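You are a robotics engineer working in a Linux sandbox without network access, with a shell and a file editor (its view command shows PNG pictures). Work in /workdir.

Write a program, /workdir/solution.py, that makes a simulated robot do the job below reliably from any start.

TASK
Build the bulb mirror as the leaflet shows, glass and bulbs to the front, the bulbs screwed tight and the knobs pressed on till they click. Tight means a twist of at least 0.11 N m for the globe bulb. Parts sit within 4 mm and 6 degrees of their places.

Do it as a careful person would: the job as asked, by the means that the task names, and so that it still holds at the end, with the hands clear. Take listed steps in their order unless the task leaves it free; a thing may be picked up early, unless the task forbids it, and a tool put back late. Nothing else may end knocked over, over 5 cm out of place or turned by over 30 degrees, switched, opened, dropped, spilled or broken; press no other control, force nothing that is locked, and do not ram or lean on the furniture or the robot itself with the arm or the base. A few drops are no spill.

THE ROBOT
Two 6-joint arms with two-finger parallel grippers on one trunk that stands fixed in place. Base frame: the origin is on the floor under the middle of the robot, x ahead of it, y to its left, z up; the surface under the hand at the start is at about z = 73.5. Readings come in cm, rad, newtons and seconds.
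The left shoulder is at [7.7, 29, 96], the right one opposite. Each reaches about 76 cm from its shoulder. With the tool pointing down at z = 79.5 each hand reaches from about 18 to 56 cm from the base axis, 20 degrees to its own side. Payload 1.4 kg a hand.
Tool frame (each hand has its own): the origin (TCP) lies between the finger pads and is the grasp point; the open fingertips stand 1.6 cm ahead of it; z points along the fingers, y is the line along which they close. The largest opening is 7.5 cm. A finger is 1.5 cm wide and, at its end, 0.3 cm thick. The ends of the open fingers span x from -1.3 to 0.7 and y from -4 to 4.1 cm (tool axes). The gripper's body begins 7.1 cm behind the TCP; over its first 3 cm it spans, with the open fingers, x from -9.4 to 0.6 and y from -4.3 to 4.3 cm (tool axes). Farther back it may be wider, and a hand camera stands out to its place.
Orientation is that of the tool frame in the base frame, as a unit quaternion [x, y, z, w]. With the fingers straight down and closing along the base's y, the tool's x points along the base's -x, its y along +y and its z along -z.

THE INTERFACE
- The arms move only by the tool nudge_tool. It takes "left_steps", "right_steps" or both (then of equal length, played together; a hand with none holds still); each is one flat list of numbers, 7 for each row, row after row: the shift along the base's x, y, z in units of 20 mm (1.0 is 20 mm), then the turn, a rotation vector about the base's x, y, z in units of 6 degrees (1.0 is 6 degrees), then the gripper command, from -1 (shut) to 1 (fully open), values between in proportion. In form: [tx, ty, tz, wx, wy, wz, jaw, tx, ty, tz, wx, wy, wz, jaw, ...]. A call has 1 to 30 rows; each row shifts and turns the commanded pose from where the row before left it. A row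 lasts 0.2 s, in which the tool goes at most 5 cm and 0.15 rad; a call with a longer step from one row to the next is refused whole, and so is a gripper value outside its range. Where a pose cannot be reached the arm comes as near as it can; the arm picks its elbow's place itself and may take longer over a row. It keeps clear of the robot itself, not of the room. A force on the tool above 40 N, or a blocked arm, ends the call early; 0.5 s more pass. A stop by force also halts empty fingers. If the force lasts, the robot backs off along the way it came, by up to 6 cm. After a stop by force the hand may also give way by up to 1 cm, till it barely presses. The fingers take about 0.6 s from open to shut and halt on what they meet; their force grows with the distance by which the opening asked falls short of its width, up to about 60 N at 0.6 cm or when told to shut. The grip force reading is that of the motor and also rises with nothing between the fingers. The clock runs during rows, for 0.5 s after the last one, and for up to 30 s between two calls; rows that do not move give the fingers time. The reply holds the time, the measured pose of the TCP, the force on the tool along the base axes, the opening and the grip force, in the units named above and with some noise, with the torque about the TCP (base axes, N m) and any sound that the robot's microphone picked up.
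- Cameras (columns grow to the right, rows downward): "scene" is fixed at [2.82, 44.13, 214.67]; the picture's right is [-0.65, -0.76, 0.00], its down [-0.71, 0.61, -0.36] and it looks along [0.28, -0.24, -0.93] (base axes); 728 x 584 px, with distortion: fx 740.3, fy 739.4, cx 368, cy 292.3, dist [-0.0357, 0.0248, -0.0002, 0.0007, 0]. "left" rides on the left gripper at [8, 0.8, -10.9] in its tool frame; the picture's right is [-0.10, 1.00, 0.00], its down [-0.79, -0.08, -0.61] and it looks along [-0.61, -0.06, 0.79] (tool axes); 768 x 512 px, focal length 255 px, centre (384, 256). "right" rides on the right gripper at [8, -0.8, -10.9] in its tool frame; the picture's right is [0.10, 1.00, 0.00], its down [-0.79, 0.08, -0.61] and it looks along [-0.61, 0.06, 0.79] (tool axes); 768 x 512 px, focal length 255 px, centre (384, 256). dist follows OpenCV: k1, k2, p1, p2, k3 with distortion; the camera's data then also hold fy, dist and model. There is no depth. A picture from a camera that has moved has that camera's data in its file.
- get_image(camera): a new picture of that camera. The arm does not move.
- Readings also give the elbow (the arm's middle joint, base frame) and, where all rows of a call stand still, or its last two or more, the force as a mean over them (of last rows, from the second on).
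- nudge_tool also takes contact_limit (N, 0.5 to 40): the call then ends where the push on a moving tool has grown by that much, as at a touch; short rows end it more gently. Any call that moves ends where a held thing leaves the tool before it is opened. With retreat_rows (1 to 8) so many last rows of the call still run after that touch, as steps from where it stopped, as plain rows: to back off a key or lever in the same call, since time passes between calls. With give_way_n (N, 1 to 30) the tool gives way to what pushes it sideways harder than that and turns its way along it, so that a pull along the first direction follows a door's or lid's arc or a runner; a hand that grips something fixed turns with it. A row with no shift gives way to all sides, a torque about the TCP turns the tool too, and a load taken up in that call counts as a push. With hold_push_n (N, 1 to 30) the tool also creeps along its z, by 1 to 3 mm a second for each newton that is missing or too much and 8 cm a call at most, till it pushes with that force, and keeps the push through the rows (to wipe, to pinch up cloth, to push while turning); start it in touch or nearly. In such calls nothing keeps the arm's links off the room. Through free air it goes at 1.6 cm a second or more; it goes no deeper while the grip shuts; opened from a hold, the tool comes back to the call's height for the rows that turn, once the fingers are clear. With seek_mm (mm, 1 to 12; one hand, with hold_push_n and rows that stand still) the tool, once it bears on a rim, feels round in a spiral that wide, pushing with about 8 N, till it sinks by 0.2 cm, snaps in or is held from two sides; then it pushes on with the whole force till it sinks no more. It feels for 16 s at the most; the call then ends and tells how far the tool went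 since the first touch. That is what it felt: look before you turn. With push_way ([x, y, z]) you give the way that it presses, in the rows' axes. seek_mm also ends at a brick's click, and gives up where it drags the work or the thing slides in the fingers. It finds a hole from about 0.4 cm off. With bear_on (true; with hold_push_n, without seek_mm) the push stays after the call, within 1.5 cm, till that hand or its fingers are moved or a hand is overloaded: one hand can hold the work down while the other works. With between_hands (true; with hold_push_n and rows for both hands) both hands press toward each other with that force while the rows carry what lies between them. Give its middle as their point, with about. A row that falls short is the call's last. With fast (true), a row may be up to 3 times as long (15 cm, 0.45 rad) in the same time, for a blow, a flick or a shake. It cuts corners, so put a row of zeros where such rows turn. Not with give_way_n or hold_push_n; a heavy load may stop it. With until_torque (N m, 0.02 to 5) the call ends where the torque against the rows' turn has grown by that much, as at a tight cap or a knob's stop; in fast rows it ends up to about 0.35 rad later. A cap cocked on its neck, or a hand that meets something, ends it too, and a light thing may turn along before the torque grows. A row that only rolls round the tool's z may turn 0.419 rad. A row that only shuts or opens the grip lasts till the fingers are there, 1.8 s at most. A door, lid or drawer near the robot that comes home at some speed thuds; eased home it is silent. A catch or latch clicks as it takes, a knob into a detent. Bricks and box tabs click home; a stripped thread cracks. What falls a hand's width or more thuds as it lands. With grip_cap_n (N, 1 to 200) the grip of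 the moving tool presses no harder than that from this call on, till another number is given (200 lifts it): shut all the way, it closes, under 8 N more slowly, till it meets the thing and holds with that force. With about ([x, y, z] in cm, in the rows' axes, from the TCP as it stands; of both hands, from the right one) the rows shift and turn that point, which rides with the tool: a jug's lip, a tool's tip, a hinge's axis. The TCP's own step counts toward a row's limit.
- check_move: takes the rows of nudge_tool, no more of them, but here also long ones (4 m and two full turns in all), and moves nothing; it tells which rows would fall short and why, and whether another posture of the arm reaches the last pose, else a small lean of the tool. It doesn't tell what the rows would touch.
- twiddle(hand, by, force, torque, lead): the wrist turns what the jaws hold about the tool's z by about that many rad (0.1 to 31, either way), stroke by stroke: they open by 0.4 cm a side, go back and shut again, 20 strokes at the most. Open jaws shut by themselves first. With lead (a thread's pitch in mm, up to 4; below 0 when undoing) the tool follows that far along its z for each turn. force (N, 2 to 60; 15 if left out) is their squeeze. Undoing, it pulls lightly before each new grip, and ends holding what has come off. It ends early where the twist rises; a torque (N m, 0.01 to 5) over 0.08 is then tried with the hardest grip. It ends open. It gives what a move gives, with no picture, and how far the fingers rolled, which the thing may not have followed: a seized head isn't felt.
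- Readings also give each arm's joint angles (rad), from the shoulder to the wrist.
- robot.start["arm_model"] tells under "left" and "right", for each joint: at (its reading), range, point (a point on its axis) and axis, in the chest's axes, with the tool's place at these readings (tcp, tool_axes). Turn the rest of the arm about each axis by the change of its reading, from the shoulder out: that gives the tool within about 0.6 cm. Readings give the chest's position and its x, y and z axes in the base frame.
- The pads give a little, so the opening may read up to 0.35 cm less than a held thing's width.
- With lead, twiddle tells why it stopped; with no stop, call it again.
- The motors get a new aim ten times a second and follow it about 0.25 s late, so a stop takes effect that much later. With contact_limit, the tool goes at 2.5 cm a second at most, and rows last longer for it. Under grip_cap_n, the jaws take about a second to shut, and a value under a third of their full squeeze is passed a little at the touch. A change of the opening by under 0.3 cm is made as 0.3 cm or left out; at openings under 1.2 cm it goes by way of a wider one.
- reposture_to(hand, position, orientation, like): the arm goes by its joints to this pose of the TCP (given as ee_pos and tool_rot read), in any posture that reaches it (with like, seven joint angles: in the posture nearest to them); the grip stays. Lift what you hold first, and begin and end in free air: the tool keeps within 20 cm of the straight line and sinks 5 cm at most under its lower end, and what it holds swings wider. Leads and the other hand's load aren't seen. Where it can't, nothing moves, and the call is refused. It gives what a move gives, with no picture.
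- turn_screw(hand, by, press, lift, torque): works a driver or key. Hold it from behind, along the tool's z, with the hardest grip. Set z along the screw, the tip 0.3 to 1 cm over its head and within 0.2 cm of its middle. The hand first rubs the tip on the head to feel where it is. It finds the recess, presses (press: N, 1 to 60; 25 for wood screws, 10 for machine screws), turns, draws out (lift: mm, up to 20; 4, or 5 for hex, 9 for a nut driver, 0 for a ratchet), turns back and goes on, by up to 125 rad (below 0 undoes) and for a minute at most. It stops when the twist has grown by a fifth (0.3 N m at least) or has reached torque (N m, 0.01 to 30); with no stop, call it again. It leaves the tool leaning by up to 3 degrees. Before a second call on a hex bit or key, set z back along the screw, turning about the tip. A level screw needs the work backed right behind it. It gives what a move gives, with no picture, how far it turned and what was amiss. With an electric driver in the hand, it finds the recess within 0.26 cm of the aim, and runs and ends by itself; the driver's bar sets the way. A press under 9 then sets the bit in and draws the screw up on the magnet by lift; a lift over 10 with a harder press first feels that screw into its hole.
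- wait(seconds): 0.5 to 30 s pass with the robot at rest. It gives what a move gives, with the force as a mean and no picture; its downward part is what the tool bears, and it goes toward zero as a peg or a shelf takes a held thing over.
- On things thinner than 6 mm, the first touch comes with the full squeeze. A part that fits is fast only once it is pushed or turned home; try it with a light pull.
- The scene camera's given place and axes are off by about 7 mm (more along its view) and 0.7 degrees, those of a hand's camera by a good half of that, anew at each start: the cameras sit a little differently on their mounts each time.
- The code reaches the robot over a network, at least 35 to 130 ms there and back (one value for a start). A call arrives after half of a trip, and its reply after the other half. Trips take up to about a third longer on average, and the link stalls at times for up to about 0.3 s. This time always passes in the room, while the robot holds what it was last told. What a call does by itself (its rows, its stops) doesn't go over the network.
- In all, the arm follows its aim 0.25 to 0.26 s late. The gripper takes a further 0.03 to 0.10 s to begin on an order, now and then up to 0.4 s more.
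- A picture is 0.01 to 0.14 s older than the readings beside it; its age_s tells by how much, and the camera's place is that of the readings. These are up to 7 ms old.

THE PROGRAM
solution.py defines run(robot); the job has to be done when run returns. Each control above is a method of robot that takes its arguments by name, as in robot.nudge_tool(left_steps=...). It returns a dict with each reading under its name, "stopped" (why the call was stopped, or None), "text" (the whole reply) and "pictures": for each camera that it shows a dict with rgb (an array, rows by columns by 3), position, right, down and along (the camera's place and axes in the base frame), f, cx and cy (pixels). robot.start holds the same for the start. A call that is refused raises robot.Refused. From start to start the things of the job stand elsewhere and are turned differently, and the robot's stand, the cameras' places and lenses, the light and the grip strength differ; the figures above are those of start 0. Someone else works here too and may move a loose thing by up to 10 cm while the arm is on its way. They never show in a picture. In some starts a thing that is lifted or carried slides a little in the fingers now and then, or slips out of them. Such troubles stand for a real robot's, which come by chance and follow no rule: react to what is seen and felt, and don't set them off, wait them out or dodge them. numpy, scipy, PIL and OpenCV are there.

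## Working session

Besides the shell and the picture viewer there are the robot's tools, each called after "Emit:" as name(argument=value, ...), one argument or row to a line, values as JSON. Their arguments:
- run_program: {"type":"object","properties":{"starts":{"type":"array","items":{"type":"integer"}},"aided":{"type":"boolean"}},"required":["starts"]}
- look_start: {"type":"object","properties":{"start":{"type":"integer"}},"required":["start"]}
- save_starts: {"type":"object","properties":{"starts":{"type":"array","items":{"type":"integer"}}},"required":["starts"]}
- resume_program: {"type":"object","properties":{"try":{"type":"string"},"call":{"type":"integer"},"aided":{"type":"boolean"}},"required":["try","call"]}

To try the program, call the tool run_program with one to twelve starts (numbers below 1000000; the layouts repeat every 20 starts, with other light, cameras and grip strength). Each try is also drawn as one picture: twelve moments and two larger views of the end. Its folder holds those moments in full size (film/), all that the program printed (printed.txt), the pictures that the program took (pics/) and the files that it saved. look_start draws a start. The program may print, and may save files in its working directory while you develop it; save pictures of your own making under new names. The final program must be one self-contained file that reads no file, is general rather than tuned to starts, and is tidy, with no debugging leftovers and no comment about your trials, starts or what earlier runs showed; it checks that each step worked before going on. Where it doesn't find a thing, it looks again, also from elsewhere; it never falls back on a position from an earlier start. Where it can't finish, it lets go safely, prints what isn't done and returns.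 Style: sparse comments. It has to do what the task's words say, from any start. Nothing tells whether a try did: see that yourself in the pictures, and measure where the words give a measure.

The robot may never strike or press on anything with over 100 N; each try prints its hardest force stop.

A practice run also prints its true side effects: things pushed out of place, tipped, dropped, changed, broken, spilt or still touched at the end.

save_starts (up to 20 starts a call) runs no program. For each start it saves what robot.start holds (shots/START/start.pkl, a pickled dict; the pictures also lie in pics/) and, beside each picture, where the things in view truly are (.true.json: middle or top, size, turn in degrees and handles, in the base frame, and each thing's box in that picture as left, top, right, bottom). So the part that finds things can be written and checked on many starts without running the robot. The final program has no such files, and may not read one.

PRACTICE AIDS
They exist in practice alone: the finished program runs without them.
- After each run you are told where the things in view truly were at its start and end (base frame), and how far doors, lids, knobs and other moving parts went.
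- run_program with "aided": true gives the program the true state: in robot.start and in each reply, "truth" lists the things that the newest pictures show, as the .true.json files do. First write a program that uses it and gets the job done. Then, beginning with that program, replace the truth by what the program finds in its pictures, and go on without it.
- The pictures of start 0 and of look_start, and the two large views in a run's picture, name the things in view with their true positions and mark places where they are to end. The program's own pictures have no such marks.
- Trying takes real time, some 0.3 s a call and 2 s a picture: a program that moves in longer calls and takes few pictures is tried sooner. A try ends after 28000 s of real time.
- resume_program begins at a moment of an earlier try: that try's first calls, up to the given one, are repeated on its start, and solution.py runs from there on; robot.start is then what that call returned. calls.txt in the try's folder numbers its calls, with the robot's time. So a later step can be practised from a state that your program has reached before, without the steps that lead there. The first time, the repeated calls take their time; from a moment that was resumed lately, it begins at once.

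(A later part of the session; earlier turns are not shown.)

Emit:
run_program(
  starts=[101,104,106,108,111,113,114,115,117,118,119,100],
)

```text
start 101: the program ran to its end; ended at 2134 s after 1134 calls; force stops 0; side effects: none; picture: runs/030_start101/film.png
truly, at the start (base frame, cm): mirror base middle [34.9, 12.2, 75.5], turned 24.0 degrees; mirror post middle [40.0, 44.9, 76.0], turned -90.0 degrees; mirror post middle [37.0, 37.7, 76.0], turned -82.0 degrees; mirror top rail middle [39.4, 52.8, 76.0], turned 0.0 degrees; gold finial middle [23.2, 45.6, 75.5], turned 33.0 degrees; gold finial middle [41.3, 28.5, 75.1], turned 26.0 degrees; mirror pane middle [46.0, -20.0, 82.1], turned -92.0 degrees; globe bulb middle [29.3, -12.0, 77.3], turned -92.0 degrees; globe bulb middle [29.0, -19.4, 77.3], turned -92.0 degrees; globe bulb middle [28.8, -26.7, 77.3], turned -92.0 degrees; globe bulb middle [36.8, -12.2, 77.3], turned -92.0 degrees; globe bulb middle [36.5, -19.6, 77.3], turned -92.0 degrees; globe bulb middle [36.3, -27.0, 77.3], turned -92.0 degrees; control knob middle [22.7, -15.1, 74.8], turned -92.0 degrees; control knob middle [22.4, -23.1, 74.8], turned -92.0 degrees; bulb tray middle [34.5, -19.5, 74.8], turned -92.0 degrees
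truly, at the end (base frame, cm): mirror base middle [48.6, 11.6, 75.5], turned -89.0 degrees; mirror post middle [50.3, 1.2, 85.8], turned -89.0 degrees; mirror post middle [49.9, 22.2, 85.8], turned -89.0 degrees; mirror top rail middle [50.1, 11.7, 94.3], turned -89.0 degrees; gold finial middle [50.6, 22.2, 97.7], turned 121.0 degrees; gold finial middle [50.9, 1.2, 97.7], turned 61.0 degrees; mirror pane middle [51.2, 11.7, 84.4], turned -89.0 degrees; globe bulb middle [45.9, 22.1, 81.1], turned -89.0 degrees; globe bulb middle [45.9, 22.1, 88.7], turned 91.0 degrees; globe bulb middle [46.2, 1.1, 81.1], turned 91.0 degrees; globe bulb middle [46.1, 7.6, 94.3], turned 91.0 degrees; globe bulb middle [45.9, 15.6, 94.3], turned 91.0 degrees; globe bulb middle [46.2, 1.1, 88.7], turned 91.0 degrees; control knob middle [45.5, 15.5, 77.5], turned -179.0 degrees; control knob middle [30.5, -3.3, 74.4], turned -31.0 degrees; frame parts tray middle [37.2, 45.2, 74.3], turned -90.0 degrees
TROUBLE 57 Lost('the base is not where it was') close_in < drag < slide_base < relocate < fill < <lambda>
TROUBLE 366 Lost('the knob is not where it was') close_in < seize < pick < relay < fetch < fill < <lambda>
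TROUBLE 425 NoPlan('there is no place for the mirror from which a knob can be fitted') choose_stand < relocate < fill < <lambda>
TROUBLE 426 NoPlan('there is no place for the mirror from which a knob can be fitted') choose_stand < relocate < fill < <lambda>
TROUBLE 426 NoPlan('there is no place for the mirror from which a knob can be fitted') choose_stand < relocate < fill < <lambda>
TROUBLE 426 NoPlan('there is no place for the mirror from which a knob can be fitted') choose_stand < relocate < fill < <lambda>
TROUBLE 426 NoPlan('there is no place for the mirror from which a knob can be fitted') choose_stand < relocate < fill < <lambda>
TROUBLE 426 NoPlan('there is no place for the mirror from which a knob can be fitted') choose_stand < relocate < fill < <lambda>
TROUBLE 426 NoPlan('there is no place for the mirror from which a knob can be fitted') choose_stand < relocate < fill < <lambda>
Stopped: dev: too many troubles.
Not done: a knob is not fitted.
TIME 3498 177

start 104: the program ran to its end; ended at 1867 s after 964 calls; force stops 0; side effects: none; picture: runs/030_start104/film.png
truly, at the start (base frame, cm): mirror base middle [35.4, 15.3, 75.5], turned 176.0 degrees; mirror post middle [38.5, 41.1, 76.0], turned -84.0 degrees; mirror post middle [40.3, 35.1, 76.0], turned -87.0 degrees; mirror top rail middle [37.0, 48.9, 76.0], turned 6.0 degrees; gold finial middle [22.2, 43.7, 75.5], turned -84.0 degrees; gold finial middle [22.3, 39.4, 75.5], turned 95.0 degrees; mirror pane middle [47.1, -24.9, 82.1], turned -89.0 degrees; globe bulb middle [29.9, -17.8, 77.3], turned -89.0 degrees; globe bulb middle [30.1, -25.2, 77.3], turned -89.0 degrees; globe bulb middle [30.2, -32.6, 77.3], turned -89.0 degrees; globe bulb middle [37.4,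 -17.7, 77.3], turned -89.0 degrees; globe bulb middle [37.6, -25.1, 77.3], turned -89.0 degrees; globe bulb middle [37.7, -32.5, 77.3], turned -89.0 degrees; control knob middle [23.5, -21.3, 74.8], turned -89.0 degrees; control knob middle [25.1, -27.4, 74.8], turned -36.0 degrees; bulb tray middle [35.6, -25.1, 74.8], turned -89.0 degrees
truly, at the end (base frame, cm): mirror base middle [48.8, 3.6, 75.5], turned -94.0 degrees; mirror post middle [49.7, -7.0, 85.8], turned -94.0 degrees; mirror post middle [51.0, 13.9, 85.8], turned -94.0 degrees; mirror top rail middle [50.4, 3.5, 94.3], turned -94.0 degrees; gold finial middle [51.7, 13.9, 97.7], turned 132.0 degrees; gold finial middle [50.4, -7.0, 97.7], turned 149.0 degrees; mirror pane middle [51.4, 3.4, 84.4], turned -94.0 degrees; globe bulb middle [45.6, -6.8, 88.7], turned 86.0 degrees; globe bulb middle [47.0, 14.2, 88.7], turned 86.0 degrees; globe bulb middle [47.0, 14.2, 81.1], turned -94.0 degrees; globe bulb middle [45.6, -6.8, 81.1], turned 86.0 degrees; globe bulb middle [46.1, -0.2, 94.3], turned 86.0 degrees; globe bulb middle [46.6, 7.7, 94.3], turned 86.0 degrees; control knob middle [46.0, 7.6, 77.5], turned 42.0 degrees; control knob middle [45.6, -0.2, 77.5], turned 36.0 degrees; frame parts tray middle [35.6, 41.1, 74.3], turned -84.0 degrees
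TROUBLE 539 NoPlan('the bulb cannot be fitted as it is held') orient < fit < fill < <lambda>
The mirror is built.
TIME 3155 171

start 106: the program ran to its end; ended at 329 s after 181 calls; force stops 0; side effects: none; picture: runs/030_start106/film.png
truly, at the start (base frame, cm): mirror base middle [52.6, -3.0, 75.5], turned -169.0 degrees; mirror post middle [52.3, 29.5, 76.0], turned -95.0 degrees; mirror post middle [51.6, 21.8, 76.0], turned -95.0 degrees; mirror top rail middle [52.3, 37.4, 76.0], turned -5.0 degrees; gold finial middle [37.3, 29.6, 75.5], turned 129.0 degrees; gold finial middle [38.4, 13.1, 75.1], turned 157.0 degrees; mirror pane middle [61.8, -34.5, 82.1], turned -90.0 degrees; globe bulb middle [44.8, -27.1, 77.3], turned -90.0 degrees; globe bulb middle [44.8, -34.5, 77.3], turned -90.0 degrees; globe bulb middle [44.8, -41.9, 77.3], turned -90.0 degrees; globe bulb middle [52.3, -27.1, 77.3], turned -90.0 degrees; globe bulb middle [52.3, -34.5, 77.3], turned -90.0 degrees; globe bulb middle [52.3, -41.9, 77.3], turned -90.0 degrees; control knob middle [38.4, -32.2, 74.8], turned 82.0 degrees; control knob middle [38.3, -38.5, 74.8], turned -90.0 degrees; frame parts tray middle [49.5, 30.0, 74.3], turned -95.0 degrees
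truly, at the end (base frame, cm): mirror base middle [59.4, -2.0, 75.5], turned -100.0 degrees; mirror post middle [59.1, -12.6, 85.8], turned -100.0 degrees; mirror post middle [62.6, 8.1, 85.8], turned -100.0 degrees; mirror top rail middle [52.2, 37.6, 76.0], turned -4.0 degrees; gold finial middle [37.3, 29.7, 75.5], turned 129.0 degrees; gold finial middle [38.4, 13.1, 75.1], turned 157.0 degrees; mirror pane middle [61.8, -34.5, 82.1], turned -90.0 degrees; globe bulb middle [44.8, -27.1, 77.3], turned -90.0 degrees; globe bulb middle [44.8, -34.5, 77.3], turned -90.0 degrees; globe bulb middle [44.8, -41.9, 77.3], turned -90.0 degrees; globe bulb middle [52.3, -27.1, 77.3], turned -90.0 degrees; globe bulb middle [52.3, -34.5, 77.3], turned -90.0 degrees; globe bulb middle [52.3, -41.9, 77.3], turned -90.0 degrees; control knob middle [38.4, -32.2, 74.8], turned 82.0 degrees; control knob middle [38.3, -38.5, 74.8], turned -90.0 degrees; bulb tray middle [50.3, -34.5, 74.8], turned -90.0 degrees
TROUBLE 164 NoPlan('there is no place for the mirror from which a pane can be fitted') choose_stand < relocate < fill < <lambda>
TROUBLE 165 NoPlan('there is no place for the mirror from which a pane can be fitted') choose_stand < relocate < fill < <lambda>
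TROUBLE 165 NoPlan('there is no place for the mirror from which a pane can be fitted') choose_stand < relocate < fill < <lambda>
TROUBLE 165 NoPlan('there is no place for the mirror from which a pane can be fitted') choose_stand < relocate < fill < <lambda>
TROUBLE 165 NoPlan('there is no place for the mirror from which a pane can be fitted') choose_stand < relocate < fill < <lambda>
TROUBLE 165 NoPlan('there is no place for the mirror from which a pane can be fitted') choose_stand < relocate < fill < <lambda>
TROUBLE 165 NoPlan('there is no place for the mirror from which a pane can be fitted') choose_stand < relocate < fill < <lambda>
Not done: a pane is not fitted; a rail is not fitted; a finial is not fitted; a finial is not fitted; a knob is not fitted; a knob is not fitted; a bulb is not fitted; a 
TIME 436 37

start 108: the program ran to its end; ended at 413 s after 226 calls; force stops 0; side effects: none; picture: runs/030_start108/film.png
truly, at the start (base frame, cm): mirror base middle [50.3, 1.2, 75.5], turned -93.0 degrees; mirror post middle [51.7, 32.6, 76.0], turned -84.0 degrees; mirror post middle [55.6, 25.1, 76.2], turned -98.0 degrees; mirror top rail middle [50.2, 40.4, 76.0], turned 6.0 degrees; gold finial middle [36.4, 19.9, 75.5], turned 169.0 degrees; gold finial middle [40.7, 20.2, 75.5], turned -179.0 degrees; mirror pane middle [61.8, -29.5, 82.1], turned -90.0 degrees; globe bulb middle [44.8, -22.1, 77.3], turned -90.0 degrees; globe bulb middle [44.8, -29.5, 77.3], turned -90.0 degrees; globe bulb middle [44.8, -36.9, 77.3], turned -90.0 degrees; globe bulb middle [52.3, -22.1, 77.3], turned -90.0 degrees; globe bulb middle [52.3, -29.5, 77.3], turned -90.0 degrees; globe bulb middle [52.3, -36.9, 77.3], turned -90.0 degrees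; control knob middle [38.3, -25.5, 74.8], turned -90.0 degrees; control knob middle [38.3, -33.5, 74.8], turned -90.0 degrees; bulb tray middle [50.3, -29.5, 74.8], turned -90.0 degrees
truly, at the end (base frame, cm): mirror base middle [39.6, 0.4, 75.5], turned -129.0 degrees; mirror post middle [34.2, -8.7, 85.8], turned -129.0 degrees; mirror post middle [47.4, 7.7, 85.8], turned -129.0 degrees; mirror top rail middle [50.3, 40.6, 76.0], turned 7.0 degrees; gold finial middle [40.9, 20.3, 75.5], turned -179.0 degrees; mirror pane middle [62.1, -24.7, 82.1], turned -84.0 degrees; globe bulb middle [44.0, -19.3, 77.3], turned -85.0 degrees; globe bulb middle [44.7, -26.7, 77.3], turned -85.0 degrees; globe bulb middle [45.4, -34.1, 77.3], turned -85.0 degrees; globe bulb middle [51.4, -18.6, 77.3], turned -85.0 degrees; globe bulb middle [52.1, -26.0, 77.3], turned -84.0 degrees; globe bulb middle [52.9, -33.4, 77.3], turned -84.0 degrees; control knob middle [37.8, -22.8, 74.8], turned -85.0 degrees; control knob middle [38.5, -30.7, 74.8], turned -85.0 degrees; frame parts tray middle [49.0, 32.8, 74.3], turned -83.0 degrees; bulb tray middle [50.1, -26.2, 74.8], turned -84.0 degrees
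TROUBLE 186 Failed('the pane has been moved') close_in < seize < pick < fetch < fill < <lambda>
TROUBLE 188 NoPlan('there is no place for the mirror from which a pane can be fitted') choose_stand < relocate < fill < <lambda>
TROUBLE 188 NoPlan('there is no place for the mirror from which a pane can be fitted') choose_stand < relocate < fill < <lambda>
TROUBLE 188 NoPlan('there is no place for the mirror from which a pane can be fitted') choose_stand < relocate < fill < <lambda>
TROUBLE 188 NoPlan('there is no place for the mirror from which a pane can be fitted') choose_stand < relocate < fill < <lambda>
TROUBLE 188 NoPlan('there is no place for the mirror from which a pane can be fitted') choose_stand < relocate < fill < <lambda>
TROUBLE 188 NoPlan('there is no place for the mirror from which a pane can be fitted') choose_stand < relocate < fill < <lambda>
TROUBLE 191 Failed('the bulb tray has been moved') close_in < drag < move_tray < <lambda>
Not done: a pane is not fitted; a rail is not fitted; a finial is not fitted; a finial is not fitted; a knob is not fitted; a knob is not fitted; a bulb is not fitted; a 
TIME 620 44

start 111: the program ran to its end; ended at 1836 s after 987 calls; force stops 0; side effects: none; picture: runs/030_start111/film.png
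truly, at the start (base frame, cm): mirror base middle [35.2, 8.4, 75.5], turned 136.0 degrees; mirror post middle [38.5, 39.5, 76.0], turned -88.0 degrees; mirror post middle [38.7, 31.8, 76.0], turned -88.0 degrees; mirror top rail middle [37.6, 47.4, 76.0], turned 2.0 degrees; gold finial middle [22.5, 43.3, 75.5], turned -88.0 degrees; gold finial middle [22.8, 31.8, 75.5], turned -71.0 degrees; mirror pane middle [46.3, -23.3, 82.1], turned -91.0 degrees; globe bulb middle [29.4, -15.8, 77.3], turned -91.0 degrees; globe bulb middle [29.4, -23.2, 77.3], turned -91.0 degrees; globe bulb middle [29.3, -30.6, 77.3], turned -91.0 degrees; globe bulb middle [36.9, -15.9, 77.3], turned -91.0 degrees; globe bulb middle [36.9, -23.3, 77.3], turned -91.0 degrees; globe bulb middle [36.8, -30.7, 77.3], turned -91.0 degrees; control knob middle [22.9, -19.1, 74.8], turned -91.0 degrees; control knob middle [22.8, -27.1, 74.8], turned -91.0 degrees; bulb tray middle [34.9, -23.2, 74.8], turned -91.0 degrees
truly, at the end (base frame, cm): mirror base middle [46.9, 5.0, 75.5], turned -89.0 degrees; mirror post middle [48.2, 15.5, 85.8], turned -89.0 degrees; mirror post middle [48.7, -5.5, 85.8], turned -88.0 degrees; mirror top rail middle [48.5, 5.0, 94.3], turned -89.0 degrees; gold finial middle [48.9, 15.5, 97.7], turned -178.0 degrees; gold finial middle [49.4, -5.4, 97.7], turned -89.0 degrees; mirror pane middle [49.5, 5.1, 84.4], turned -89.0 degrees; globe bulb middle [44.1, 15.4, 88.7], turned 92.0 degrees; globe bulb middle [44.7, -5.6, 81.1], turned 92.0 degrees; globe bulb middle [44.1, 15.4, 81.1], turned -89.0 degrees; globe bulb middle [44.6, 0.9, 94.3], turned 91.0 degrees; globe bulb middle [44.3, 8.9, 94.3], turned 91.0 degrees; globe bulb middle [44.7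, -5.6, 88.7], turned 92.0 degrees; control knob middle [43.8, 8.8, 77.5], turned -29.0 degrees; control knob middle [44.0, 1.0, 77.5], turned 14.0 degrees; frame parts tray middle [35.6, 39.7, 74.3], turned -88.0 degrees
TROUBLE 242 Lost('the rail has slipped from the fingers') send < follow < trace < line < pick < fetch < fill < <lambda>
The mirror is built.
TIME 3145 127

start 113: the program ran to its end; ended at 2061 s after 1038 calls; force stops 0; side effects: none; picture: runs/030_start113/film.png
truly, at the start (base frame, cm): mirror base middle [41.9, -4.5, 75.5], turned 30.0 degrees; mirror post middle [42.3, 32.9, 76.0], turned -86.0 degrees; mirror post middle [42.8, 25.2, 76.0], turned -86.0 degrees; mirror top rail middle [41.1, 40.8, 76.0], turned 4.0 degrees; gold finial middle [26.5, 21.8, 75.5], turned -60.0 degrees; gold finial middle [29.8, 14.0, 75.1], turned 85.0 degrees; mirror pane middle [51.8, -34.5, 82.1], turned -90.0 degrees; globe bulb middle [34.8, -27.1, 77.3], turned -90.0 degrees; globe bulb middle [34.8, -34.5, 77.3], turned -90.0 degrees; globe bulb middle [34.8, -41.9, 77.3], turned -90.0 degrees; globe bulb middle [42.3, -27.1, 77.3], turned -90.0 degrees; globe bulb middle [42.3, -34.5, 77.3], turned -90.0 degrees; globe bulb middle [42.3, -41.9, 77.3], turned -90.0 degrees; control knob middle [28.3, -30.5, 74.8], turned -90.0 degrees; control knob middle [26.6, -37.9, 74.8], turned 75.0 degrees; frame parts tray middle [39.4, 33.0, 74.3], turned -86.0 degrees
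truly, at the end (base frame, cm): mirror base middle [46.8, -1.8, 75.5], turned -101.0 degrees; mirror post middle [46.4, -12.3, 85.8], turned -100.0 degrees; mirror post middle [50.3, 8.3, 85.8], turned -101.0 degrees; mirror top rail middle [48.4, -2.0, 94.3], turned -101.0 degrees; gold finial middle [51.0, 8.2, 97.7], turned 138.0 degrees; gold finial middle [47.0, -12.5, 97.7], turned 20.0 degrees; mirror pane middle [49.3, -2.2, 84.4], turned -101.0 degrees; globe bulb middle [46.3, 9.1, 88.7], turned 79.0 degrees; globe bulb middle [42.4, -11.6, 81.1], turned 80.0 degrees; globe bulb middle [46.3, 9.1, 81.1], turned 79.0 degrees; globe bulb middle [43.6, -5.2, 94.3], turned 79.0 degrees; globe bulb middle [45.1, 2.7, 94.3], turned 79.0 degrees; globe bulb middle [42.4, -11.6, 88.7], turned 80.0 degrees; control knob middle [44.5, 2.6, 77.5], turned 34.0 degrees; control knob middle [43.1, -5.0, 77.5], turned -129.0 degrees; bulb tray middle [37.4, -34.5, 74.8], turned -89.0 degrees
TROUBLE 227 Lost('the base is not where it was') shove < slide_base < relocate < fill < <lambda>
The mirror is built.
TIME 3293 139

start 114: the program ran to its end; ended at 1855 s after 925 calls; force stops 0; side effects: none; picture: runs/030_start114/film.png
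truly, at the start (base frame, cm): mirror base middle [36.0, -4.3, 75.5], turned -87.0 degrees; mirror post middle [39.7, 28.5, 76.0], turned -91.0 degrees; mirror post middle [39.5, 20.8, 76.0], turned -91.0 degrees; mirror top rail middle [39.2, 36.4, 76.0], turned -1.0 degrees; gold finial middle [23.9, 33.1, 75.5], turned -91.0 degrees; gold finial middle [23.4, 28.7, 75.5], turned 94.0 degrees; mirror pane middle [46.8, -34.9, 82.1], turned -92.0 degrees; globe bulb middle [30.1, -27.0, 77.3], turned -92.0 degrees; globe bulb middle [29.8, -34.4, 77.3], turned -92.0 degrees; globe bulb middle [29.6, -41.8, 77.3], turned -92.0 degrees; globe bulb middle [37.6, -27.3, 77.3], turned -92.0 degrees; globe bulb middle [37.3, -34.7, 77.3], turned -92.0 degrees; globe bulb middle [37.1, -42.0, 77.3], turned -92.0 degrees; control knob middle [23.5, -30.2, 74.8], turned -92.0 degrees; control knob middle [23.2, -38.2, 74.8], turned -92.0 degrees; frame parts tray middle [36.8, 28.8, 74.3], turned -91.0 degrees
truly, at the end (base frame, cm): mirror base middle [46.9, -7.2, 75.5], turned -102.0 degrees; mirror post middle [46.2, -17.8, 85.8], turned -102.0 degrees; mirror post middle [50.7, 2.7, 85.8], turned -102.0 degrees; mirror top rail middle [48.5, -7.5, 94.3], turned -102.0 degrees; gold finial middle [51.3, 2.6, 97.7], turned 3.0 degrees; gold finial middle [46.9, -17.9, 97.7], turned -42.0 degrees; mirror pane middle [49.5, -7.7, 84.4], turned -102.0 degrees; globe bulb middle [46.7, 3.6, 88.7], turned 78.0 degrees; globe bulb middle [42.2, -16.9, 81.1], turned 78.0 degrees; globe bulb middle [46.7, 3.6, 81.1], turned 78.0 degrees; globe bulb middle [43.6, -10.5, 94.3], turned 78.0 degrees; globe bulb middle [45.3, -2.7, 94.3], turned 78.0 degrees; globe bulb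 middle [42.2, -16.9, 88.7], turned 78.0 degrees; control knob middle [44.8, -2.8, 77.5], turned 30.0 degrees; control knob middle [43.1, -10.4, 77.5], turned -14.0 degrees; bulb tray middle [35.4, -35.0, 74.8], turned -93.0 degrees
TROUBLE 205 Lost('the base is not where it was') shove < slide_base < relocate < fill < <lambda>
The mirror is built.
TIME 3175 124

start 115: the program ran to its end; ended at 1970 s after 1076 calls; force stops 0; side effects: none; picture: runs/030_start115/film.png
truly, at the start (base frame, cm): mirror base middle [45.0, 3.6, 75.5], turned 52.0 degrees; mirror post middle [47.6, 35.5, 76.0], turned -87.0 degrees; mirror post middle [48.0, 27.8, 76.0], turned -87.0 degrees; mirror top rail middle [46.6, 43.4, 76.0], turned 3.0 degrees; gold finial middle [31.6, 39.0, 75.5], turned -87.0 degrees; gold finial middle [32.0, 31.0, 75.5], turned -87.0 degrees; mirror pane middle [56.8, -29.5, 82.1], turned -90.0 degrees; globe bulb middle [39.8, -22.1, 77.3], turned -90.0 degrees; globe bulb middle [39.8, -29.5, 77.3], turned -90.0 degrees; globe bulb middle [39.8, -36.9, 77.3], turned -90.0 degrees; globe bulb middle [47.3, -22.1, 77.3], turned -90.0 degrees; globe bulb middle [47.3, -29.5, 77.3], turned -90.0 degrees; globe bulb middle [47.3, -36.9, 77.3], turned -90.0 degrees; control knob middle [31.5, -27.3, 74.8], turned 175.0 degrees; control knob middle [33.3, -33.5, 74.8], turned -90.0 degrees; bulb tray middle [45.3, -29.5, 74.8], turned -90.0 degrees
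truly, at the end (base frame, cm): mirror base middle [49.8, -1.1, 75.5], turned -105.0 degrees; mirror post middle [48.5, -11.6, 85.8], turned -106.0 degrees; mirror post middle [54.0, 8.6, 85.8], turned -105.0 degrees; mirror top rail middle [51.2, -1.5, 94.3], turned -105.0 degrees; gold finial middle [49.1, -11.8, 97.7], turned -106.0 degrees; gold finial middle [54.6, 8.5, 97.7], turned 165.0 degrees; mirror pane middle [52.2, -1.8, 84.4], turned -105.0 degrees; globe bulb middle [50.1, 9.7, 88.7], turned 75.0 degrees; globe bulb middle [44.6, -10.5, 81.1], turned 74.0 degrees; globe bulb middle [50.1, 9.7, 81.1], turned 75.0 degrees; globe bulb middle [46.3, -4.3, 94.3], turned -105.0 degrees; globe bulb middle [48.4, 3.4, 94.3], turned 75.0 degrees; globe bulb middle [44.6, -10.5, 88.7], turned 74.0 degrees; control knob middle [45.8, -4.1, 77.5], turned -21.0 degrees; control knob middle [47.9, 3.4, 77.5], turned -60.0 degrees; frame parts tray middle [45.1, 35.6, 74.3], turned -87.0 degrees
TROUBLE 452 Failed('the finial does not go in') fit < fill < <lambda>
The mirror is built.
TIME 3327 133

start 117: the program ran to its end; ended at 2243 s after 1158 calls; force stops 0; side effects: none; picture: runs/030_start117/film.png
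truly, at the start (base frame, cm): mirror base middle [36.2, -0.7, 75.5], turned -22.0 degrees; mirror post middle [36.9, 36.8, 76.0], turned -94.0 degrees; mirror post middle [34.1, 28.1, 76.0], turned -90.0 degrees; mirror top rail middle [36.7, 44.7, 76.0], turned -4.0 degrees; gold finial middle [23.8, 18.8, 75.1], turned 152.0 degrees; gold finial middle [31.3, 18.6, 75.1], turned -6.0 degrees; mirror pane middle [46.8, -29.5, 82.1], turned -90.0 degrees; globe bulb middle [29.8, -22.1, 77.3], turned -90.0 degrees; globe bulb middle [29.8, -29.5, 77.3], turned -90.0 degrees; globe bulb middle [29.8, -36.9, 77.3], turned -90.0 degrees; globe bulb middle [37.3, -22.1, 77.3], turned -90.0 degrees; globe bulb middle [37.3, -29.5, 77.3], turned -90.0 degrees; globe bulb middle [37.3, -36.9, 77.3], turned -90.0 degrees; control knob middle [23.3, -25.5, 74.8], turned -90.0 degrees; control knob middle [23.3, -33.5, 74.8], turned -90.0 degrees; bulb tray middle [35.3, -29.5, 74.8], turned -90.0 degrees
truly, at the end (base frame, cm): mirror base middle [46.1, -1.3, 75.5], turned -99.0 degrees; mirror post middle [46.0, -11.9, 85.8], turned -99.0 degrees; mirror post middle [49.3, 8.8, 85.8], turned -99.0 degrees; mirror top rail middle [47.7, -1.6, 94.3], turned -99.0 degrees; gold finial middle [50.0, 8.7, 97.7], turned 171.0 degrees; gold finial middle [46.7, -12.0, 97.7], turned -39.0 degrees; mirror pane middle [48.7, -1.8, 84.4], turned -99.0 degrees; globe bulb middle [45.3, 9.4, 88.7], turned 81.0 degrees; globe bulb middle [42.0, -11.3, 81.1], turned 81.0 degrees; globe bulb middle [45.3, 9.4, 81.1], turned 81.0 degrees; globe bulb middle [43.1, -4.9, 94.3], turned 81.0 degrees; globe bulb middle [44.3, 3.0, 94.3], turned 81.0 degrees; globe bulb middle [42.0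, -11.3, 88.7], turned 81.0 degrees; control knob middle [43.7, 3.0, 77.5], turned 37.0 degrees; control knob middle [42.5, -4.7, 77.5], turned -54.0 degrees; frame parts tray middle [34.0, 37.3, 74.3], turned -94.0 degrees
TROUBLE 333 Lost('the base is not where it was') close_in < shove < slide_base < relocate < fill < <lambda>
TROUBLE 706 NoPlan('the bulb cannot be fitted as it is held') orient < fit < fill < <lambda>
The mirror is built.
TIME 3601 168

start 118: the program ran to its end; ended at 1994 s after 1014 calls; force stops 0; side effects: none; picture: runs/030_start118/film.png
truly, at the start (base frame, cm): mirror base middle [55.7, 17.5, 75.5], turned -104.0 degrees; mirror post middle [54.6, 51.5, 76.0], turned -86.0 degrees; mirror post middle [55.1, 43.8, 76.0], turned -86.0 degrees; mirror top rail middle [53.4, 59.4, 76.0], turned 4.0 degrees; gold finial middle [38.4, 51.6, 75.5], turned 141.0 degrees; gold finial middle [43.1, 33.2, 75.1], turned -89.0 degrees; mirror pane middle [61.3, -12.8, 82.1], turned -86.0 degrees; globe bulb middle [43.9, -6.5, 77.3], turned -86.0 degrees; globe bulb middle [44.4, -13.9, 77.3], turned -86.0 degrees; globe bulb middle [44.8, -21.3, 77.3], turned -86.0 degrees; globe bulb middle [51.4, -6.1, 77.3], turned -86.0 degrees; globe bulb middle [51.8, -13.4, 77.3], turned -86.0 degrees; globe bulb middle [52.3, -20.8, 77.3], turned -86.0 degrees; control knob middle [37.6, -10.4, 74.8], turned -86.0 degrees; control knob middle [38.1, -18.3, 74.8], turned -86.0 degrees; folded shorts middle [49.4, -69.5, 75.9], turned -89.0 degrees
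truly, at the end (base frame, cm): mirror base middle [52.5, 18.9, 75.5], turned -61.0 degrees; mirror post middle [48.7, 28.8, 85.8], turned -61.0 degrees; mirror post middle [58.9, 10.5, 85.8], turned -61.0 degrees; mirror top rail middle [53.8, 19.6, 94.3], turned -61.0 degrees; gold finial middle [59.4, 10.8, 97.7], turned 87.0 degrees; gold finial middle [49.2, 29.1, 97.7], turned 59.0 degrees; mirror pane middle [54.7, 20.1, 84.4], turned -61.0 degrees; globe bulb middle [45.2, 26.8, 88.7], turned 119.0 degrees; globe bulb middle [55.4, 8.5, 81.1], turned 119.0 degrees; globe bulb middle [45.2, 26.8, 81.1], turned 119.0 degrees; globe bulb middle [52.2, 14.2, 94.3], turned 119.0 degrees; globe bulb middle [48.3, 21.1, 94.3], turned 119.0 degrees; globe bulb middle [55.4, 8.5, 88.7], turned 119.0 degrees; control knob middle [51.8, 14.0, 77.5], turned 3.0 degrees; control knob middle [47.9, 20.8, 77.5], turned -56.0 degrees; frame parts tray middle [52.0, 52.2, 74.3], turned -85.0 degrees
The mirror is built.
TIME 3330 156

start 119: the program ran to its end; ended at 1686 s after 878 calls; force stops 0; side effects: none; picture: runs/030_start119/film.png
truly, at the start (base frame, cm): mirror base middle [35.3, 12.0, 75.5], turned -18.0 degrees; mirror post middle [38.6, 42.0, 76.0], turned -92.0 degrees; mirror post middle [38.3, 34.3, 76.0], turned -92.0 degrees; mirror top rail middle [38.3, 49.9, 76.0], turned -2.0 degrees; gold finial middle [22.9, 46.9, 75.5], turned -92.0 degrees; gold finial middle [22.2, 32.0, 75.5], turned 137.0 degrees; mirror pane middle [46.8, -19.5, 82.1], turned -90.0 degrees; globe bulb middle [29.8, -12.1, 77.3], turned -90.0 degrees; globe bulb middle [29.8, -19.5, 77.3], turned -90.0 degrees; globe bulb middle [29.8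, -26.9, 77.3], turned -90.0 degrees; globe bulb middle [37.3, -12.1, 77.3], turned -90.0 degrees; globe bulb middle [37.3, -19.5, 77.3], turned -90.0 degrees; globe bulb middle [37.3, -26.9, 77.3], turned -90.0 degrees; control knob middle [21.9, -16.4, 74.8], turned -61.0 degrees; control knob middle [23.3, -23.5, 74.8], turned -90.0 degrees; bulb tray middle [35.3, -19.5, 74.8], turned -90.0 degrees
truly, at the end (base frame, cm): mirror base middle [48.8, 9.9, 75.5], turned -94.0 degrees; mirror post middle [49.7, -0.7, 85.8], turned -94.0 degrees; mirror post middle [51.0, 20.3, 85.8], turned -94.0 degrees; mirror top rail middle [50.3, 9.8, 94.3], turned -94.0 degrees; gold finial middle [50.3, -0.7, 97.7], turned -101.0 degrees; gold finial middle [51.7, 20.2, 97.7], turned 11.0 degrees; mirror pane middle [51.4, 9.7, 84.4], turned -93.0 degrees; globe bulb middle [47.0, 20.5, 81.1], turned -94.0 degrees; globe bulb middle [47.0, 20.5, 88.7], turned 86.0 degrees; globe bulb middle [45.7, -0.4, 81.1], turned 86.0 degrees; globe bulb middle [46.0, 6.0, 94.3], turned 86.0 degrees; globe bulb middle [46.5, 14.0, 94.3], turned 86.0 degrees; globe bulb middle [45.7, -0.4, 88.7], turned 86.0 degrees; control knob middle [45.6, 6.2, 77.5], turned 55.0 degrees; control knob middle [46.1, 14.0, 77.5], turned -5.0 degrees; frame parts tray middle [35.8, 42.4, 74.3], turned -92.0 degrees
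The mirror is built.
TIME 2840 117

start 100: the program ran to its end; ended at 1917 s after 989 calls; force stops 0; side effects: none; picture: runs/030_start100/film.png
truly, at the start (base frame, cm): mirror base middle [46.1, 18.8, 75.5], turned -171.0 degrees; mirror post middle [47.1, 51.2, 76.0], turned -91.0 degrees; mirror post middle [49.8, 42.7, 76.0], turned -91.0 degrees; mirror top rail middle [49.4, 58.3, 76.0], turned -1.0 degrees; gold finial middle [38.4, 33.4, 75.1], turned 14.0 degrees; gold finial middle [34.1, 40.8, 75.5], turned 17.0 degrees; mirror pane middle [57.4, -16.3, 82.1], turned -97.0 degrees; globe bulb middle [41.4, -7.0, 77.3], turned -97.0 degrees; globe bulb middle [40.5, -14.3, 77.3], turned -97.0 degrees; globe bulb middle [39.7, -21.7, 77.3], turned -97.0 degrees; globe bulb middle [48.8, -7.8, 77.3], turned -97.0 degrees; globe bulb middle [48.0, -15.2, 77.3], turned -97.0 degrees; globe bulb middle [47.1, -22.5, 77.3], turned -97.0 degrees; control knob middle [34.5, -9.6, 74.8], turned -97.0 degrees; control knob middle [33.6, -17.6, 74.8], turned -97.0 degrees; folded shorts middle [44.4, -69.5, 75.9], turned -89.0 degrees
truly, at the end (base frame, cm): mirror base middle [48.5, 16.3, 75.5], turned -62.0 degrees; mirror post middle [54.9, 7.9, 85.8], turned -62.0 degrees; mirror post middle [44.9, 26.4, 85.8], turned -62.0 degrees; mirror top rail middle [49.9, 17.1, 94.3], turned -62.0 degrees; gold finial middle [45.5, 26.7, 97.7], turned -31.0 degrees; gold finial middle [55.5, 8.2, 97.7], turned 13.0 degrees; mirror pane middle [50.8, 17.6, 84.4], turned -62.0 degrees; globe bulb middle [41.3, 24.5, 88.7], turned 118.0 degrees; globe bulb middle [51.3, 6.0, 81.1], turned 118.0 degrees; globe bulb middle [41.3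, 24.5, 81.1], turned 118.0 degrees; globe bulb middle [48.2, 11.7, 94.3], turned 118.0 degrees; globe bulb middle [44.5, 18.7, 94.3], turned 118.0 degrees; globe bulb middle [51.3, 6.0, 88.7], turned 118.0 degrees; control knob middle [47.7, 11.5, 77.5], turned 35.0 degrees; control knob middle [44.0, 18.4, 77.5], turned 20.0 degrees; frame parts tray middle [47.5, 50.8, 74.3], turned -91.0 degrees
The mirror is built.
TIME 3259 241
```

```bash
cd /workdir; echo == 106; grep -v "  look" runs/030_start106/log.txt | grep -E "^(STAND|drag|haul|SEAT|shove|guess|truly|TROUBLE|   !|reach base)" | cut -c1-150 | head -40; echo == 108; grep -v "  look" runs/030_start108/log.txt | grep -E "^(STAND|drag|haul|SEAT|shove|guess|truly|TROUBLE|   !|reach pane|reach bulb)" | cut -c1-150 | head -70
```

```text
== 106
   !23  left hand out of reach, approached as far as the arm can: row 6 (row 6: the arm would meet the other arm; short by 1.8 cm and 0.07 rad)
   !24  left hand out of reach, approached as far as the arm can: row 1 (row 1: the arm would meet the other arm; short by 1.1 cm and 0.035 rad)
   !25  left hand out of reach, approached as far as the arm can: row 1 (row 1: the arm would meet the other arm; short by 1.1 cm and 0.035 rad)
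   !26  left hand out of reach, approached as far as the arm can: row 1 (row 1: the arm would meet the other arm; short by 1.1 cm and 0.035 rad)
STAND [58.56 -2.96] 3.508354649267438e-15 14
drag right 22 30
reach base [-2.5  0.6  1.3]
reach base [-2.2  1.   1.2]
haul [ 4.89  1.01 -0.01  0.    0.    1.01] [-6.4 -2.4  1.6] [ 0.33 -0.64 -0.6 ] 2.16
haul [3.85 1.95 0.   0.   0.   0.83] [-3.7 -5.6 -0.4] [ 0.43 -0.59 -0.96] 2.18
haul [1.96 1.88 0.   0.   0.   0.62] [-2.8 -6.  -1.2] [ 0.36 -0.37 -0.96] 2.25
haul [1.11 0.31 0.   0.   0.   0.39] [-1.8 -5.5  0.1] [ 0.47 -0.17 -1.05] 2.26
haul [ 0.69 -0.08  0.    0.    0.    0.2 ] [-1.6 -2.7 -1.1] [ 0.05 -0.16 -1.04] 2.22
haul [-0.32 -0.23  0.    0.    0.    0.01] [ 6.7 -0.1 -3. ] [-0.06  0.08 -0.98] 2.21
haul [-0.28 -0.26  0.    0.    0.   -0.01] [ 7.2  1.8 -0.1] [-0.32  0.06 -0.88] 2.2
drag right 7 10
reach base [-6.4 -0.5  1. ]
reach base [-5.8 -0.4  1.4]
haul [ 0.5   0.37  0.   -0.   -0.    0.28] [-5.8 -2.6  2.7] [ 0.19 -0.05 -0.69] 2.15
haul [0.1  0.3  0.   0.   0.   0.21] [-2.  -1.3  0. ] [ 0.18  0.17 -0.78] 2.15
haul [-1.21  0.21  0.    0.    0.    0.02] [ 5.6 -1.6 -1.8] [ 0.26  0.22 -1.02] 2.15
haul [-1.08  0.39  0.    0.    0.    0.02] [ 7.  -2.4 -3. ] [ 0.15  0.07 -0.85] 2.17
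haul [-0.46  0.13  0.    0.    0.    0.  ] [ 1.9 -4.1 -2.6] [ 0.32 -0.21 -0.9 ] 2.16
STAND [58.66 -3.32] -9.51924075014797 4
SEAT 0 post left
SEAT 1 post left
drag left 7 7
haul [-3.55  0.33  0.19  0.   -0.    0.  ] [ 2.7 -0.4  4.1] [0.04 0.44 0.04] 0.36
haul [-2.27  0.03  0.    0.    0.   -0.  ] [ 2.7  0.4 -1.5] [ 0.06  0.31 -0.01] 0.36
TROUBLE 164 NoPlan('there is no place for the mirror from which a pane can be fitted') choose_stand < relocate < fill < <lambda>
TROUBLE 165 NoPlan('there is no place for the mirror from which a pane can be fitted') choose_stand < relocate < fill < <lambda>
TROUBLE 165 NoPlan('there is no place for the mirror from which a pane can be fitted') choose_stand < relocate < fill < <lambda>
TROUBLE 165 NoPlan('there is no place for the mirror from which a pane can be fitted') choose_stand < relocate < fill < <lambda>
TROUBLE 165 NoPlan('there is no place for the mirror from which a pane can be fitted') choose_stand < relocate < fill < <lambda>
TROUBLE 165 NoPlan('there is no place for the mirror from which a pane can be fitted') choose_stand < relocate < fill < <lambda>
TROUBLE 165 NoPlan('there is no place for the mirror from which a pane can be fitted') choose_stand < relocate < fill < <lambda>
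drag left 8 8
haul [ 3.62 -0.33  0.09 -0.   -0.   -0.  ] [-1.8 -0.4  0. ] [ 0.09 -0.2  -0.03] 0.36
haul [ 1.74 -0.04  0.    0.    0.    0.  ] [-2.9  1.   1.5] [-0.05 -0.25 -0.05] 0.36
== 108
STAND [38.86 -0.46] -40.00000000000001 3
drag left 16 16
haul [-10.44  -1.41  -0.02   0.    -0.    -0.63] [ 0.6  2.5 -4.2] [-0.09  0.14  0.88] 2.14
haul [-10.13  -0.84   0.     0.     0.    -0.56] [ 8.   1.1 -3. ] [-0.35 -0.14  1.17] 2.43
haul [-6.81 -0.55  0.    0.    0.   -0.33] [8.7 3.7 0.2] [-0.31 -0.05  1.24] 2.66
haul [-2.92 -0.67  0.    0.    0.   -0.13] [8.7 4.3 1.6] [-0.35 -0.1   1.08] 2.75
haul [-0.32 -0.46  0.    0.    0.    0.01] [9.7 4.9 3.7] [-0.3  -0.06  0.79] 2.66
   !58  left hand out of reach, approached as far as the arm can: row 1 (row 1: the arm can't take that pose from this posture; short by 0.0 cm and 0.
drag right 11 11
haul [-2.22  2.74 -0.03  0.   -0.   -0.27] [ 5.  -5.2  2.1] [ 0.52  0.32 -0.23] 2.24
haul [-0.93  1.27  0.    0.    0.   -0.23] [-1.3 -3.5 -5.7] [-0.23  0.    0.01] 2.24
haul [ 0.89 -0.56  0.    0.    0.   -0.11] [3.4 0.3 0.6] [-0.42  0.18  0.69] 2.24
haul [ 0.75 -0.54  0.    0.    0.   -0.08] [1.5 1.6 1.6] [-0.18  0.16  0.99] 2.24
haul [ 0.32 -0.46  0.    0.    0.   -0.02] [0.4 3.1 1.7] [-0.21 -0.16  0.85] 2.24
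SEAT 0 post left
drag left 18 18
haul [-10.02  -1.03   0.11   0.    -0.01  -0.  ] [3.7 1.2 0.3] [-0.08  0.32  0.  ] 0.38
haul [-7.9  -0.56  0.    0.    0.    0.01] [ 3.9  1.7 -0.1] [-0.03  0.29 -0.02] 0.38
haul [-4.91 -0.42  0.    0.    0.    0.  ] [ 3.5 -0.9  7.6] [ 0.02  0.51 -0.01] 0.38
haul [-2.7  -0.31  0.    0.    0.    0.01] [3.6 1.  4.7] [-0.37  0.39  0.06] 0.38
SEAT 1 post left
SEAT 2 pane right
drag right 19 19
reach bulb tray [-1.7 -0.1  1.6]
reach bulb tray [-0.7  0.3  1.7]
reach bulb tray [ 0.1 -0.1  2.3]
haul [-10.06   1.05  -0.02   0.    -0.01  -0.06] [ 1.3  0.6 -4.7] [ 0.1   0.05 -0.03] 0.38
haul [-7.78  0.1   0.    0.    0.    0.  ] [ 2.8  0.7 -3.1] [0.01 0.1  0.02] 0.38
haul [-5.08  0.14  0.    0.    0.    0.  ] [4.4 0.2 5.2] [ 0.1   0.42 -0.01] 0.38
haul [-3.   -0.03  0.    0.    0.    0.  ] [ 3.5  0.5 -3.3] [-0.03  0.19 -0.03] 0.38
haul [ 0.69 -0.01  0.    0.    0.    0.  ] [-3.   0.5 10.8] [-0.36 -0.23 -0.18] 0.38
haul [0.66 0.17 0.   0.   0.   0.01] [-2.1  0.5 -1.2] [ 0.06 -0.21 -0.07] 0.38
TROUBLE 186 Failed('the pane has been moved') close_in < seize < pick < fetch < fill < <lambda>
TROUBLE 188 NoPlan('there is no place for the mirror from which a pane can be fitted') choose_stand < relocate < fill < <lambda>
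TROUBLE 188 NoPlan('there is no place for the mirror from which a pane can be fitted') choose_stand < relocate < fill < <lambda>
TROUBLE 188 NoPlan('there is no place for the mirror from which a pane can be fitted') choose_stand < relocate < fill < <lambda>
TROUBLE 188 NoPlan('there is no place for the mirror from which a pane can be fitted') choose_stand < relocate < fill < <lambda>
TROUBLE 188 NoPlan('there is no place for the mirror from which a pane can be fitted') choose_stand < relocate < fill < <lambda>
TROUBLE 188 NoPlan('there is no place for the mirror from which a pane can be fitted') choose_stand < relocate < fill < <lambda>
drag right 19 19
TROUBLE 191 Failed('the bulb tray has been moved') close_in < drag < move_tray < <lambda>
drag right 22 22
reach bulb tray [-1.4 -0.1  1.4]
reach bulb tray [-2.3  0.4  0.4]
reach bulb tray [-2.1  0.7  0.3]
haul [12.01  0.93 -0.03  0.   -0.01 -0.  ] [-2.8 -0.8 -1. ] [ 0.12 -0.25  0.04] 0.38
haul [ 9.63  0.89  0.    0.    0.   -0.  ] [-3.9 -1.4  3.6] [-0.21 -0.31  0.03] 0.38
haul [ 7.02  0.65  0.    0.    0.   -0.  ] [-3.  -0.6 -1.3] [-0.18 -0.25  0.15] 0.38
haul [ 4.49  0.39  0.    0.    0.   -0.  ] [-2.3 -2.2 -2.2] [ 0.08 -0.15  0.11] 0.38
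haul [ 2.2   0.11  0.    0.    0.   -0.01] [-2.9  0.3 -0.7] [-0.28 -0.24  0.15] 0.38
drag left 18 18
haul [ 9.97  1.03  0.02 -0.   -0.   -0.  ] [-2.7  0.1 -1.7] [-0.09 -0.1   0.08] 0.38
haul [ 7.26  0.68  0.    0.    0.   -0.  ] [-2.1 -1.   2.3] [-0.17 -0.24  0.06] 0.38
haul [4.66 0.58 0.   0.   0.   0.  ] [-2.6  0.8 -1.5] [ 0.   -0.17  0.07] 0.38
haul [ 2.45  0.12  0.    0.    0.   -0.  ] [-3.6  0.2  1.3] [-0.11 -0.3   0.03] 0.38
```

View /workdir/runs/030_start106/film.png

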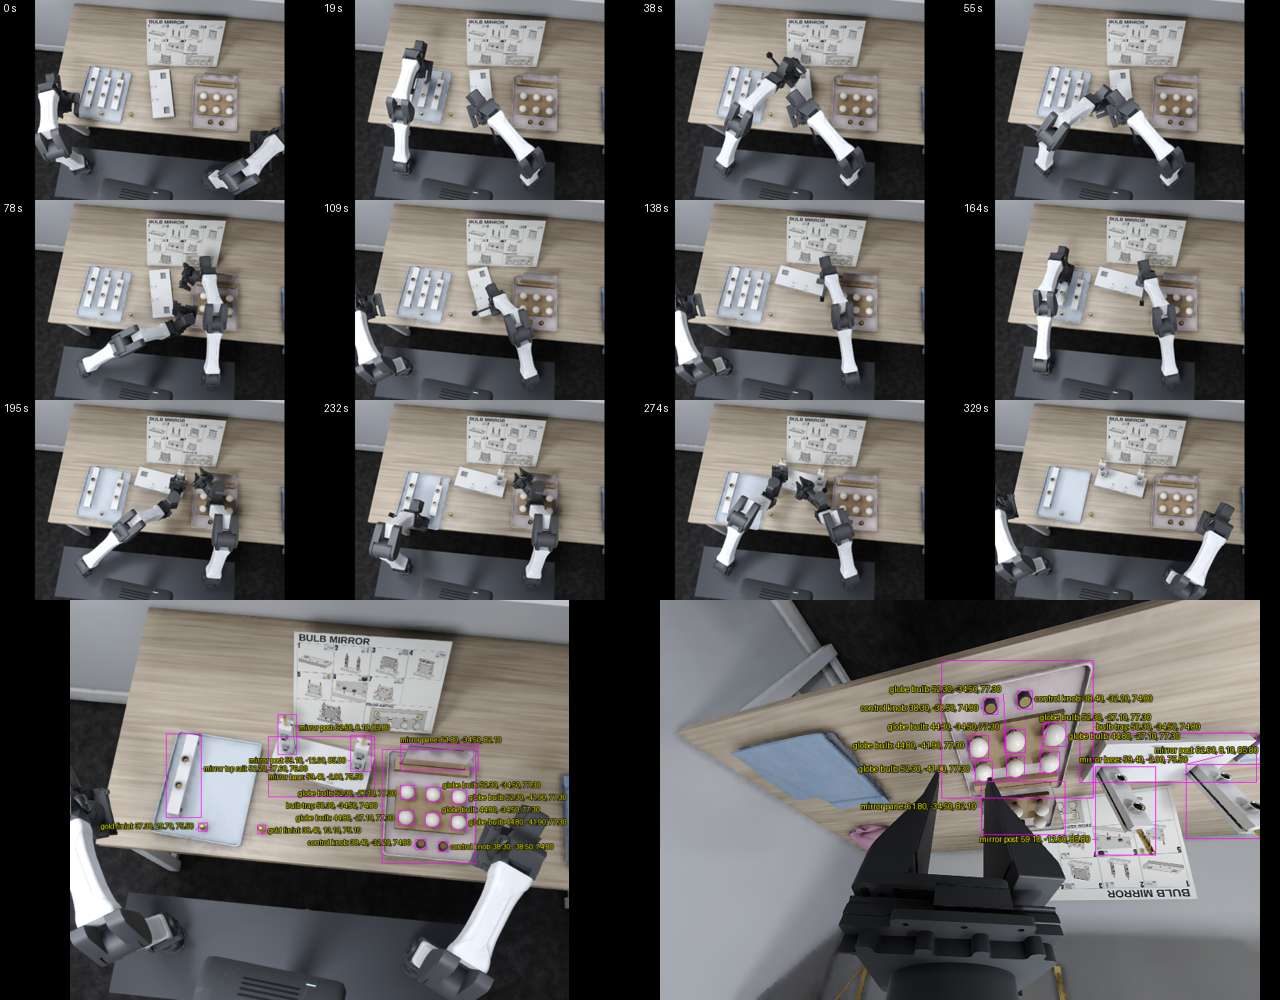

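```bash
cd /workdir; grep -n "^def " -A7 dev/dbg.py | sed -n 1,90p | cut -c1-170; ls runs/030_start106/c0* runs/030_start108/c0* | xargs -n1 basename | tr '\n' ' '; grep -n -A8 "def joint_room" src/a_geom.py; grep -n "^LOW\|^HIGH\|LOW, HIGH =" src/a_geom.py; grep -E "look (16[0-9]|17[0-9]|18[0-9]) " runs/030_start108/log.txt | cut -c1-150
```

```text
20:def snap(rig,view,tag=''):
21-    s=rig.robot; s.pics+=1; b=rig.belief
22-    cv2.imwrite(f'p{s.calls:04d}.jpg',view.rgb[:,:,::-1],[1,97])
23-    P=b.P; b.P=None; blob=pickle.dumps((b,b.arms.index(view.arm),P.astype(np.float32) if os.environ.get('FULL') else None)); b.P=P
24-    open(f'p{s.calls:04d}.pkl','wb').write(blob)
25:def brief(m): return ' '.join(f"{t.kind[:2]}{x.score:.2f}/{x.surprise:.0f}/{x.doubt:.0f}" for t,x in m.items())
26-import sys,types,__main__
27-class Pk(pickle.Pickler):
28-    def reducer_override(s,o):
29-        if isinstance(o,type) and globals().get(o.__name__) is o and o.__module__==__name__: return (eval,('__import__("sys").DEVG["%s"]'%o.__name__,))
30-        return NotImplemented
31-    def persistent_id(s,o):
32-        if isinstance(o,Shape):
--
38:def dump(o,f): Pk(open(f,'wb')).dump(o)
39:def load(f): return Un(open(f,'rb')).load()
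40:def snap(rig,view):
41-    s=rig.robot; s.pics+=1; b=rig.belief
42-    cv2.imwrite(f'p{s.calls:04d}.jpg',view.rgb[:,:,::-1],[1,97])
43-    P=b.P; b.P=np.diag(P).copy(); dump((b,view.arm,s.last),f'p{s.calls:04d}.pkl'); b.P=P
44:def checkpoint(rig,tag=''):
45-    r=rig.reply; rig.reply=None; dump((rig,rig.robot.calls),f'c{rig.robot.calls:04d}.pkl'); rig.reply=r; print('checkpoint',tag,rig.robot.calls,'t',r['time_s'])
46:def restore(robot,run,call):
47-    rig,n=load(f'/workdir/runs/{run}/c{call:04d}.pkl'); rig.robot=Spy(robot); rig.robot.calls=n; rig.reply=robot.start; rig.sounds=[]
48-    for a in rig.belief.arms:
49-        off=norm(forward(a.side,a.q)[:3,3]-robot.start[a.name+'_ee_pos']); print('resume off',off); assert off<0.4
50-    return rig
51-
52:def calls(run):
53-    f=open(__import__('glob').glob(f'/workdir/runs/{run}*')[0]+'/log.pkl','rb'); L=[]
54-    while 1:
55-        try: L.append(pickle.load(f))
56-        except EOFError: return L
57-import faulthandler,threading
58-LIMIT=1500
59:def watchdog(spy):
60-    def loop():
61-        last,t=-1,time.time()
62-        while 1:
63-            time.sleep(5)
64-            if spy.calls!=last: last,t=spy.calls,time.time()
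65-            if time.time()-t>300 or time.time()-spy.t0>LIMIT:
66-                print('WATCHDOG',spy.calls,flush=True); faulthandler.dump_traceback(open('hang.txt','w')); os._exit(3)
--
68:def at_picture(run,check,call,errors=True):
69-    """The rig of a checkpoint with the arms as they stood at a later picture."""
70-    run=__import__('glob').glob(f'/workdir/runs/{run}*')[0]
71-    s,n=load(f'{run}/c{check:04d}.pkl'); b,a,tr=load(f'{run}/p{call:04d}.pkl'); arm=s.belief.arms[b.arms.index(a)]
72-    for x,y in zip(s.belief.arms,b.arms):
73-        x.age(abs(x.q-y.q).max()); x.q,x.gap,x.way,x.cached=y.q,y.gap,y.way,None
74-    return s,View(arm,cv2.imread(f'{run}/p{call:04d}.jpg')[:,:,::-1].copy())
75:def rig_at(run,call):
76-    """The rig of the last checkpoint with the belief of the last picture up to a call."""
77-    import glob; run=glob.glob(f'/workdir/runs/{run}*')[0]
78-    last=lambda k: max(n for n in (int(f[-8:-4]) for f in glob.glob(f'{run}/{k}[0-9]*.pkl')) if n<=call)
79-    s,n=load(f'{run}/c{last("c"):04d}.pkl'); b,a,tr=load(f'{run}/p{last("p"):04d}.pkl')
80-    old=s.belief.things+s.belief.arms; m=dict(zip(b.things+b.arms,old))
81-    for new,t in m.items():
82-        for k,v in new.__dict__.items():
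c0044.pkl c0090.pkl c0102.pkl c0117.pkl c0140.pkl c0149.pkl c0164.pkl c0043.pkl c0102.pkl c0114.pkl c0128.pkl c0137.pkl c0149.pkl c0163.pkl 184:def joint_room(q):
185-    """Degrees to the nearest joint limit; a nearly straight elbow or a wrist folded flat count as nearer."""
186-    rooms = np.minimum(q - LOW, HIGH - q)
187-    room = np.min([rooms.min(-1), (q[..., 2] - 0.55) / 2, (rooms[..., 4] + 3 * DEG) / 2], 0)
188-    return np.nan_to_num(room, nan=-9) / DEG
189-
190-
191-def within_limits(q, degrees):
192-    return np.clip(q, np.maximum(LOW, (-9, -9, 0.55 + degrees * DEG, -9, -9, -9)) + degrees * DEG, HIGH - degrees * DEG)
144:LOW = np.array([-2.583, -1.536, 0.035, -1.536, 0.035, -2.059])
145:HIGH = np.array([3.019, 2.059, 3.054, 1.536, 3.107, 2.059])
  look 163 l fr0.72/1/4 ba0.48/2/2 po0.54/2/1 bu0.16/1/1 bu0.22/1/0 bu0.50/1/0 po0.79/1/2 bu0.36/1/0 bu0.39/1/0 bu0.55/1/0 bu0.73/1/0 pa0.30/0/0
  look 166 r kn0.04/0/2 bu0.11/2/2 bu0.22/2/2 bu0.21/1/3 bu0.16/2/4 bu0.17/2/3 bu0.19/3/2 bu0.26/5/4 pa0.73/3/3
  look 169 r kn0.42/2/2 bu0.52/2/1 bu0.41/5/1 bu0.70/2/0 bu0.31/2/1 bu0.66/4/1 bu0.66/1/0 pa0.70/1/1
  look 182 r bu0.88/1/20 bu0.81/1/5 bu0.57/2/1 bu0.71/1/0 bu0.62/1/1 bu0.70/1/0 pa0.17/0/1 kn0.16/0/1 bu0.80/1/0
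  look 186 r bu0.52/2/2 po0.69/2/1 bu0.72/1/0 bu0.60/1/0 bu0.87/2/0 bu0.63/1/0 bu0.66/1/0 bu0.77/1/0 kn0.14/0/0 kn0.27/1/0 ba0.84/2/0 po0.70/2/0 pa0.7
```

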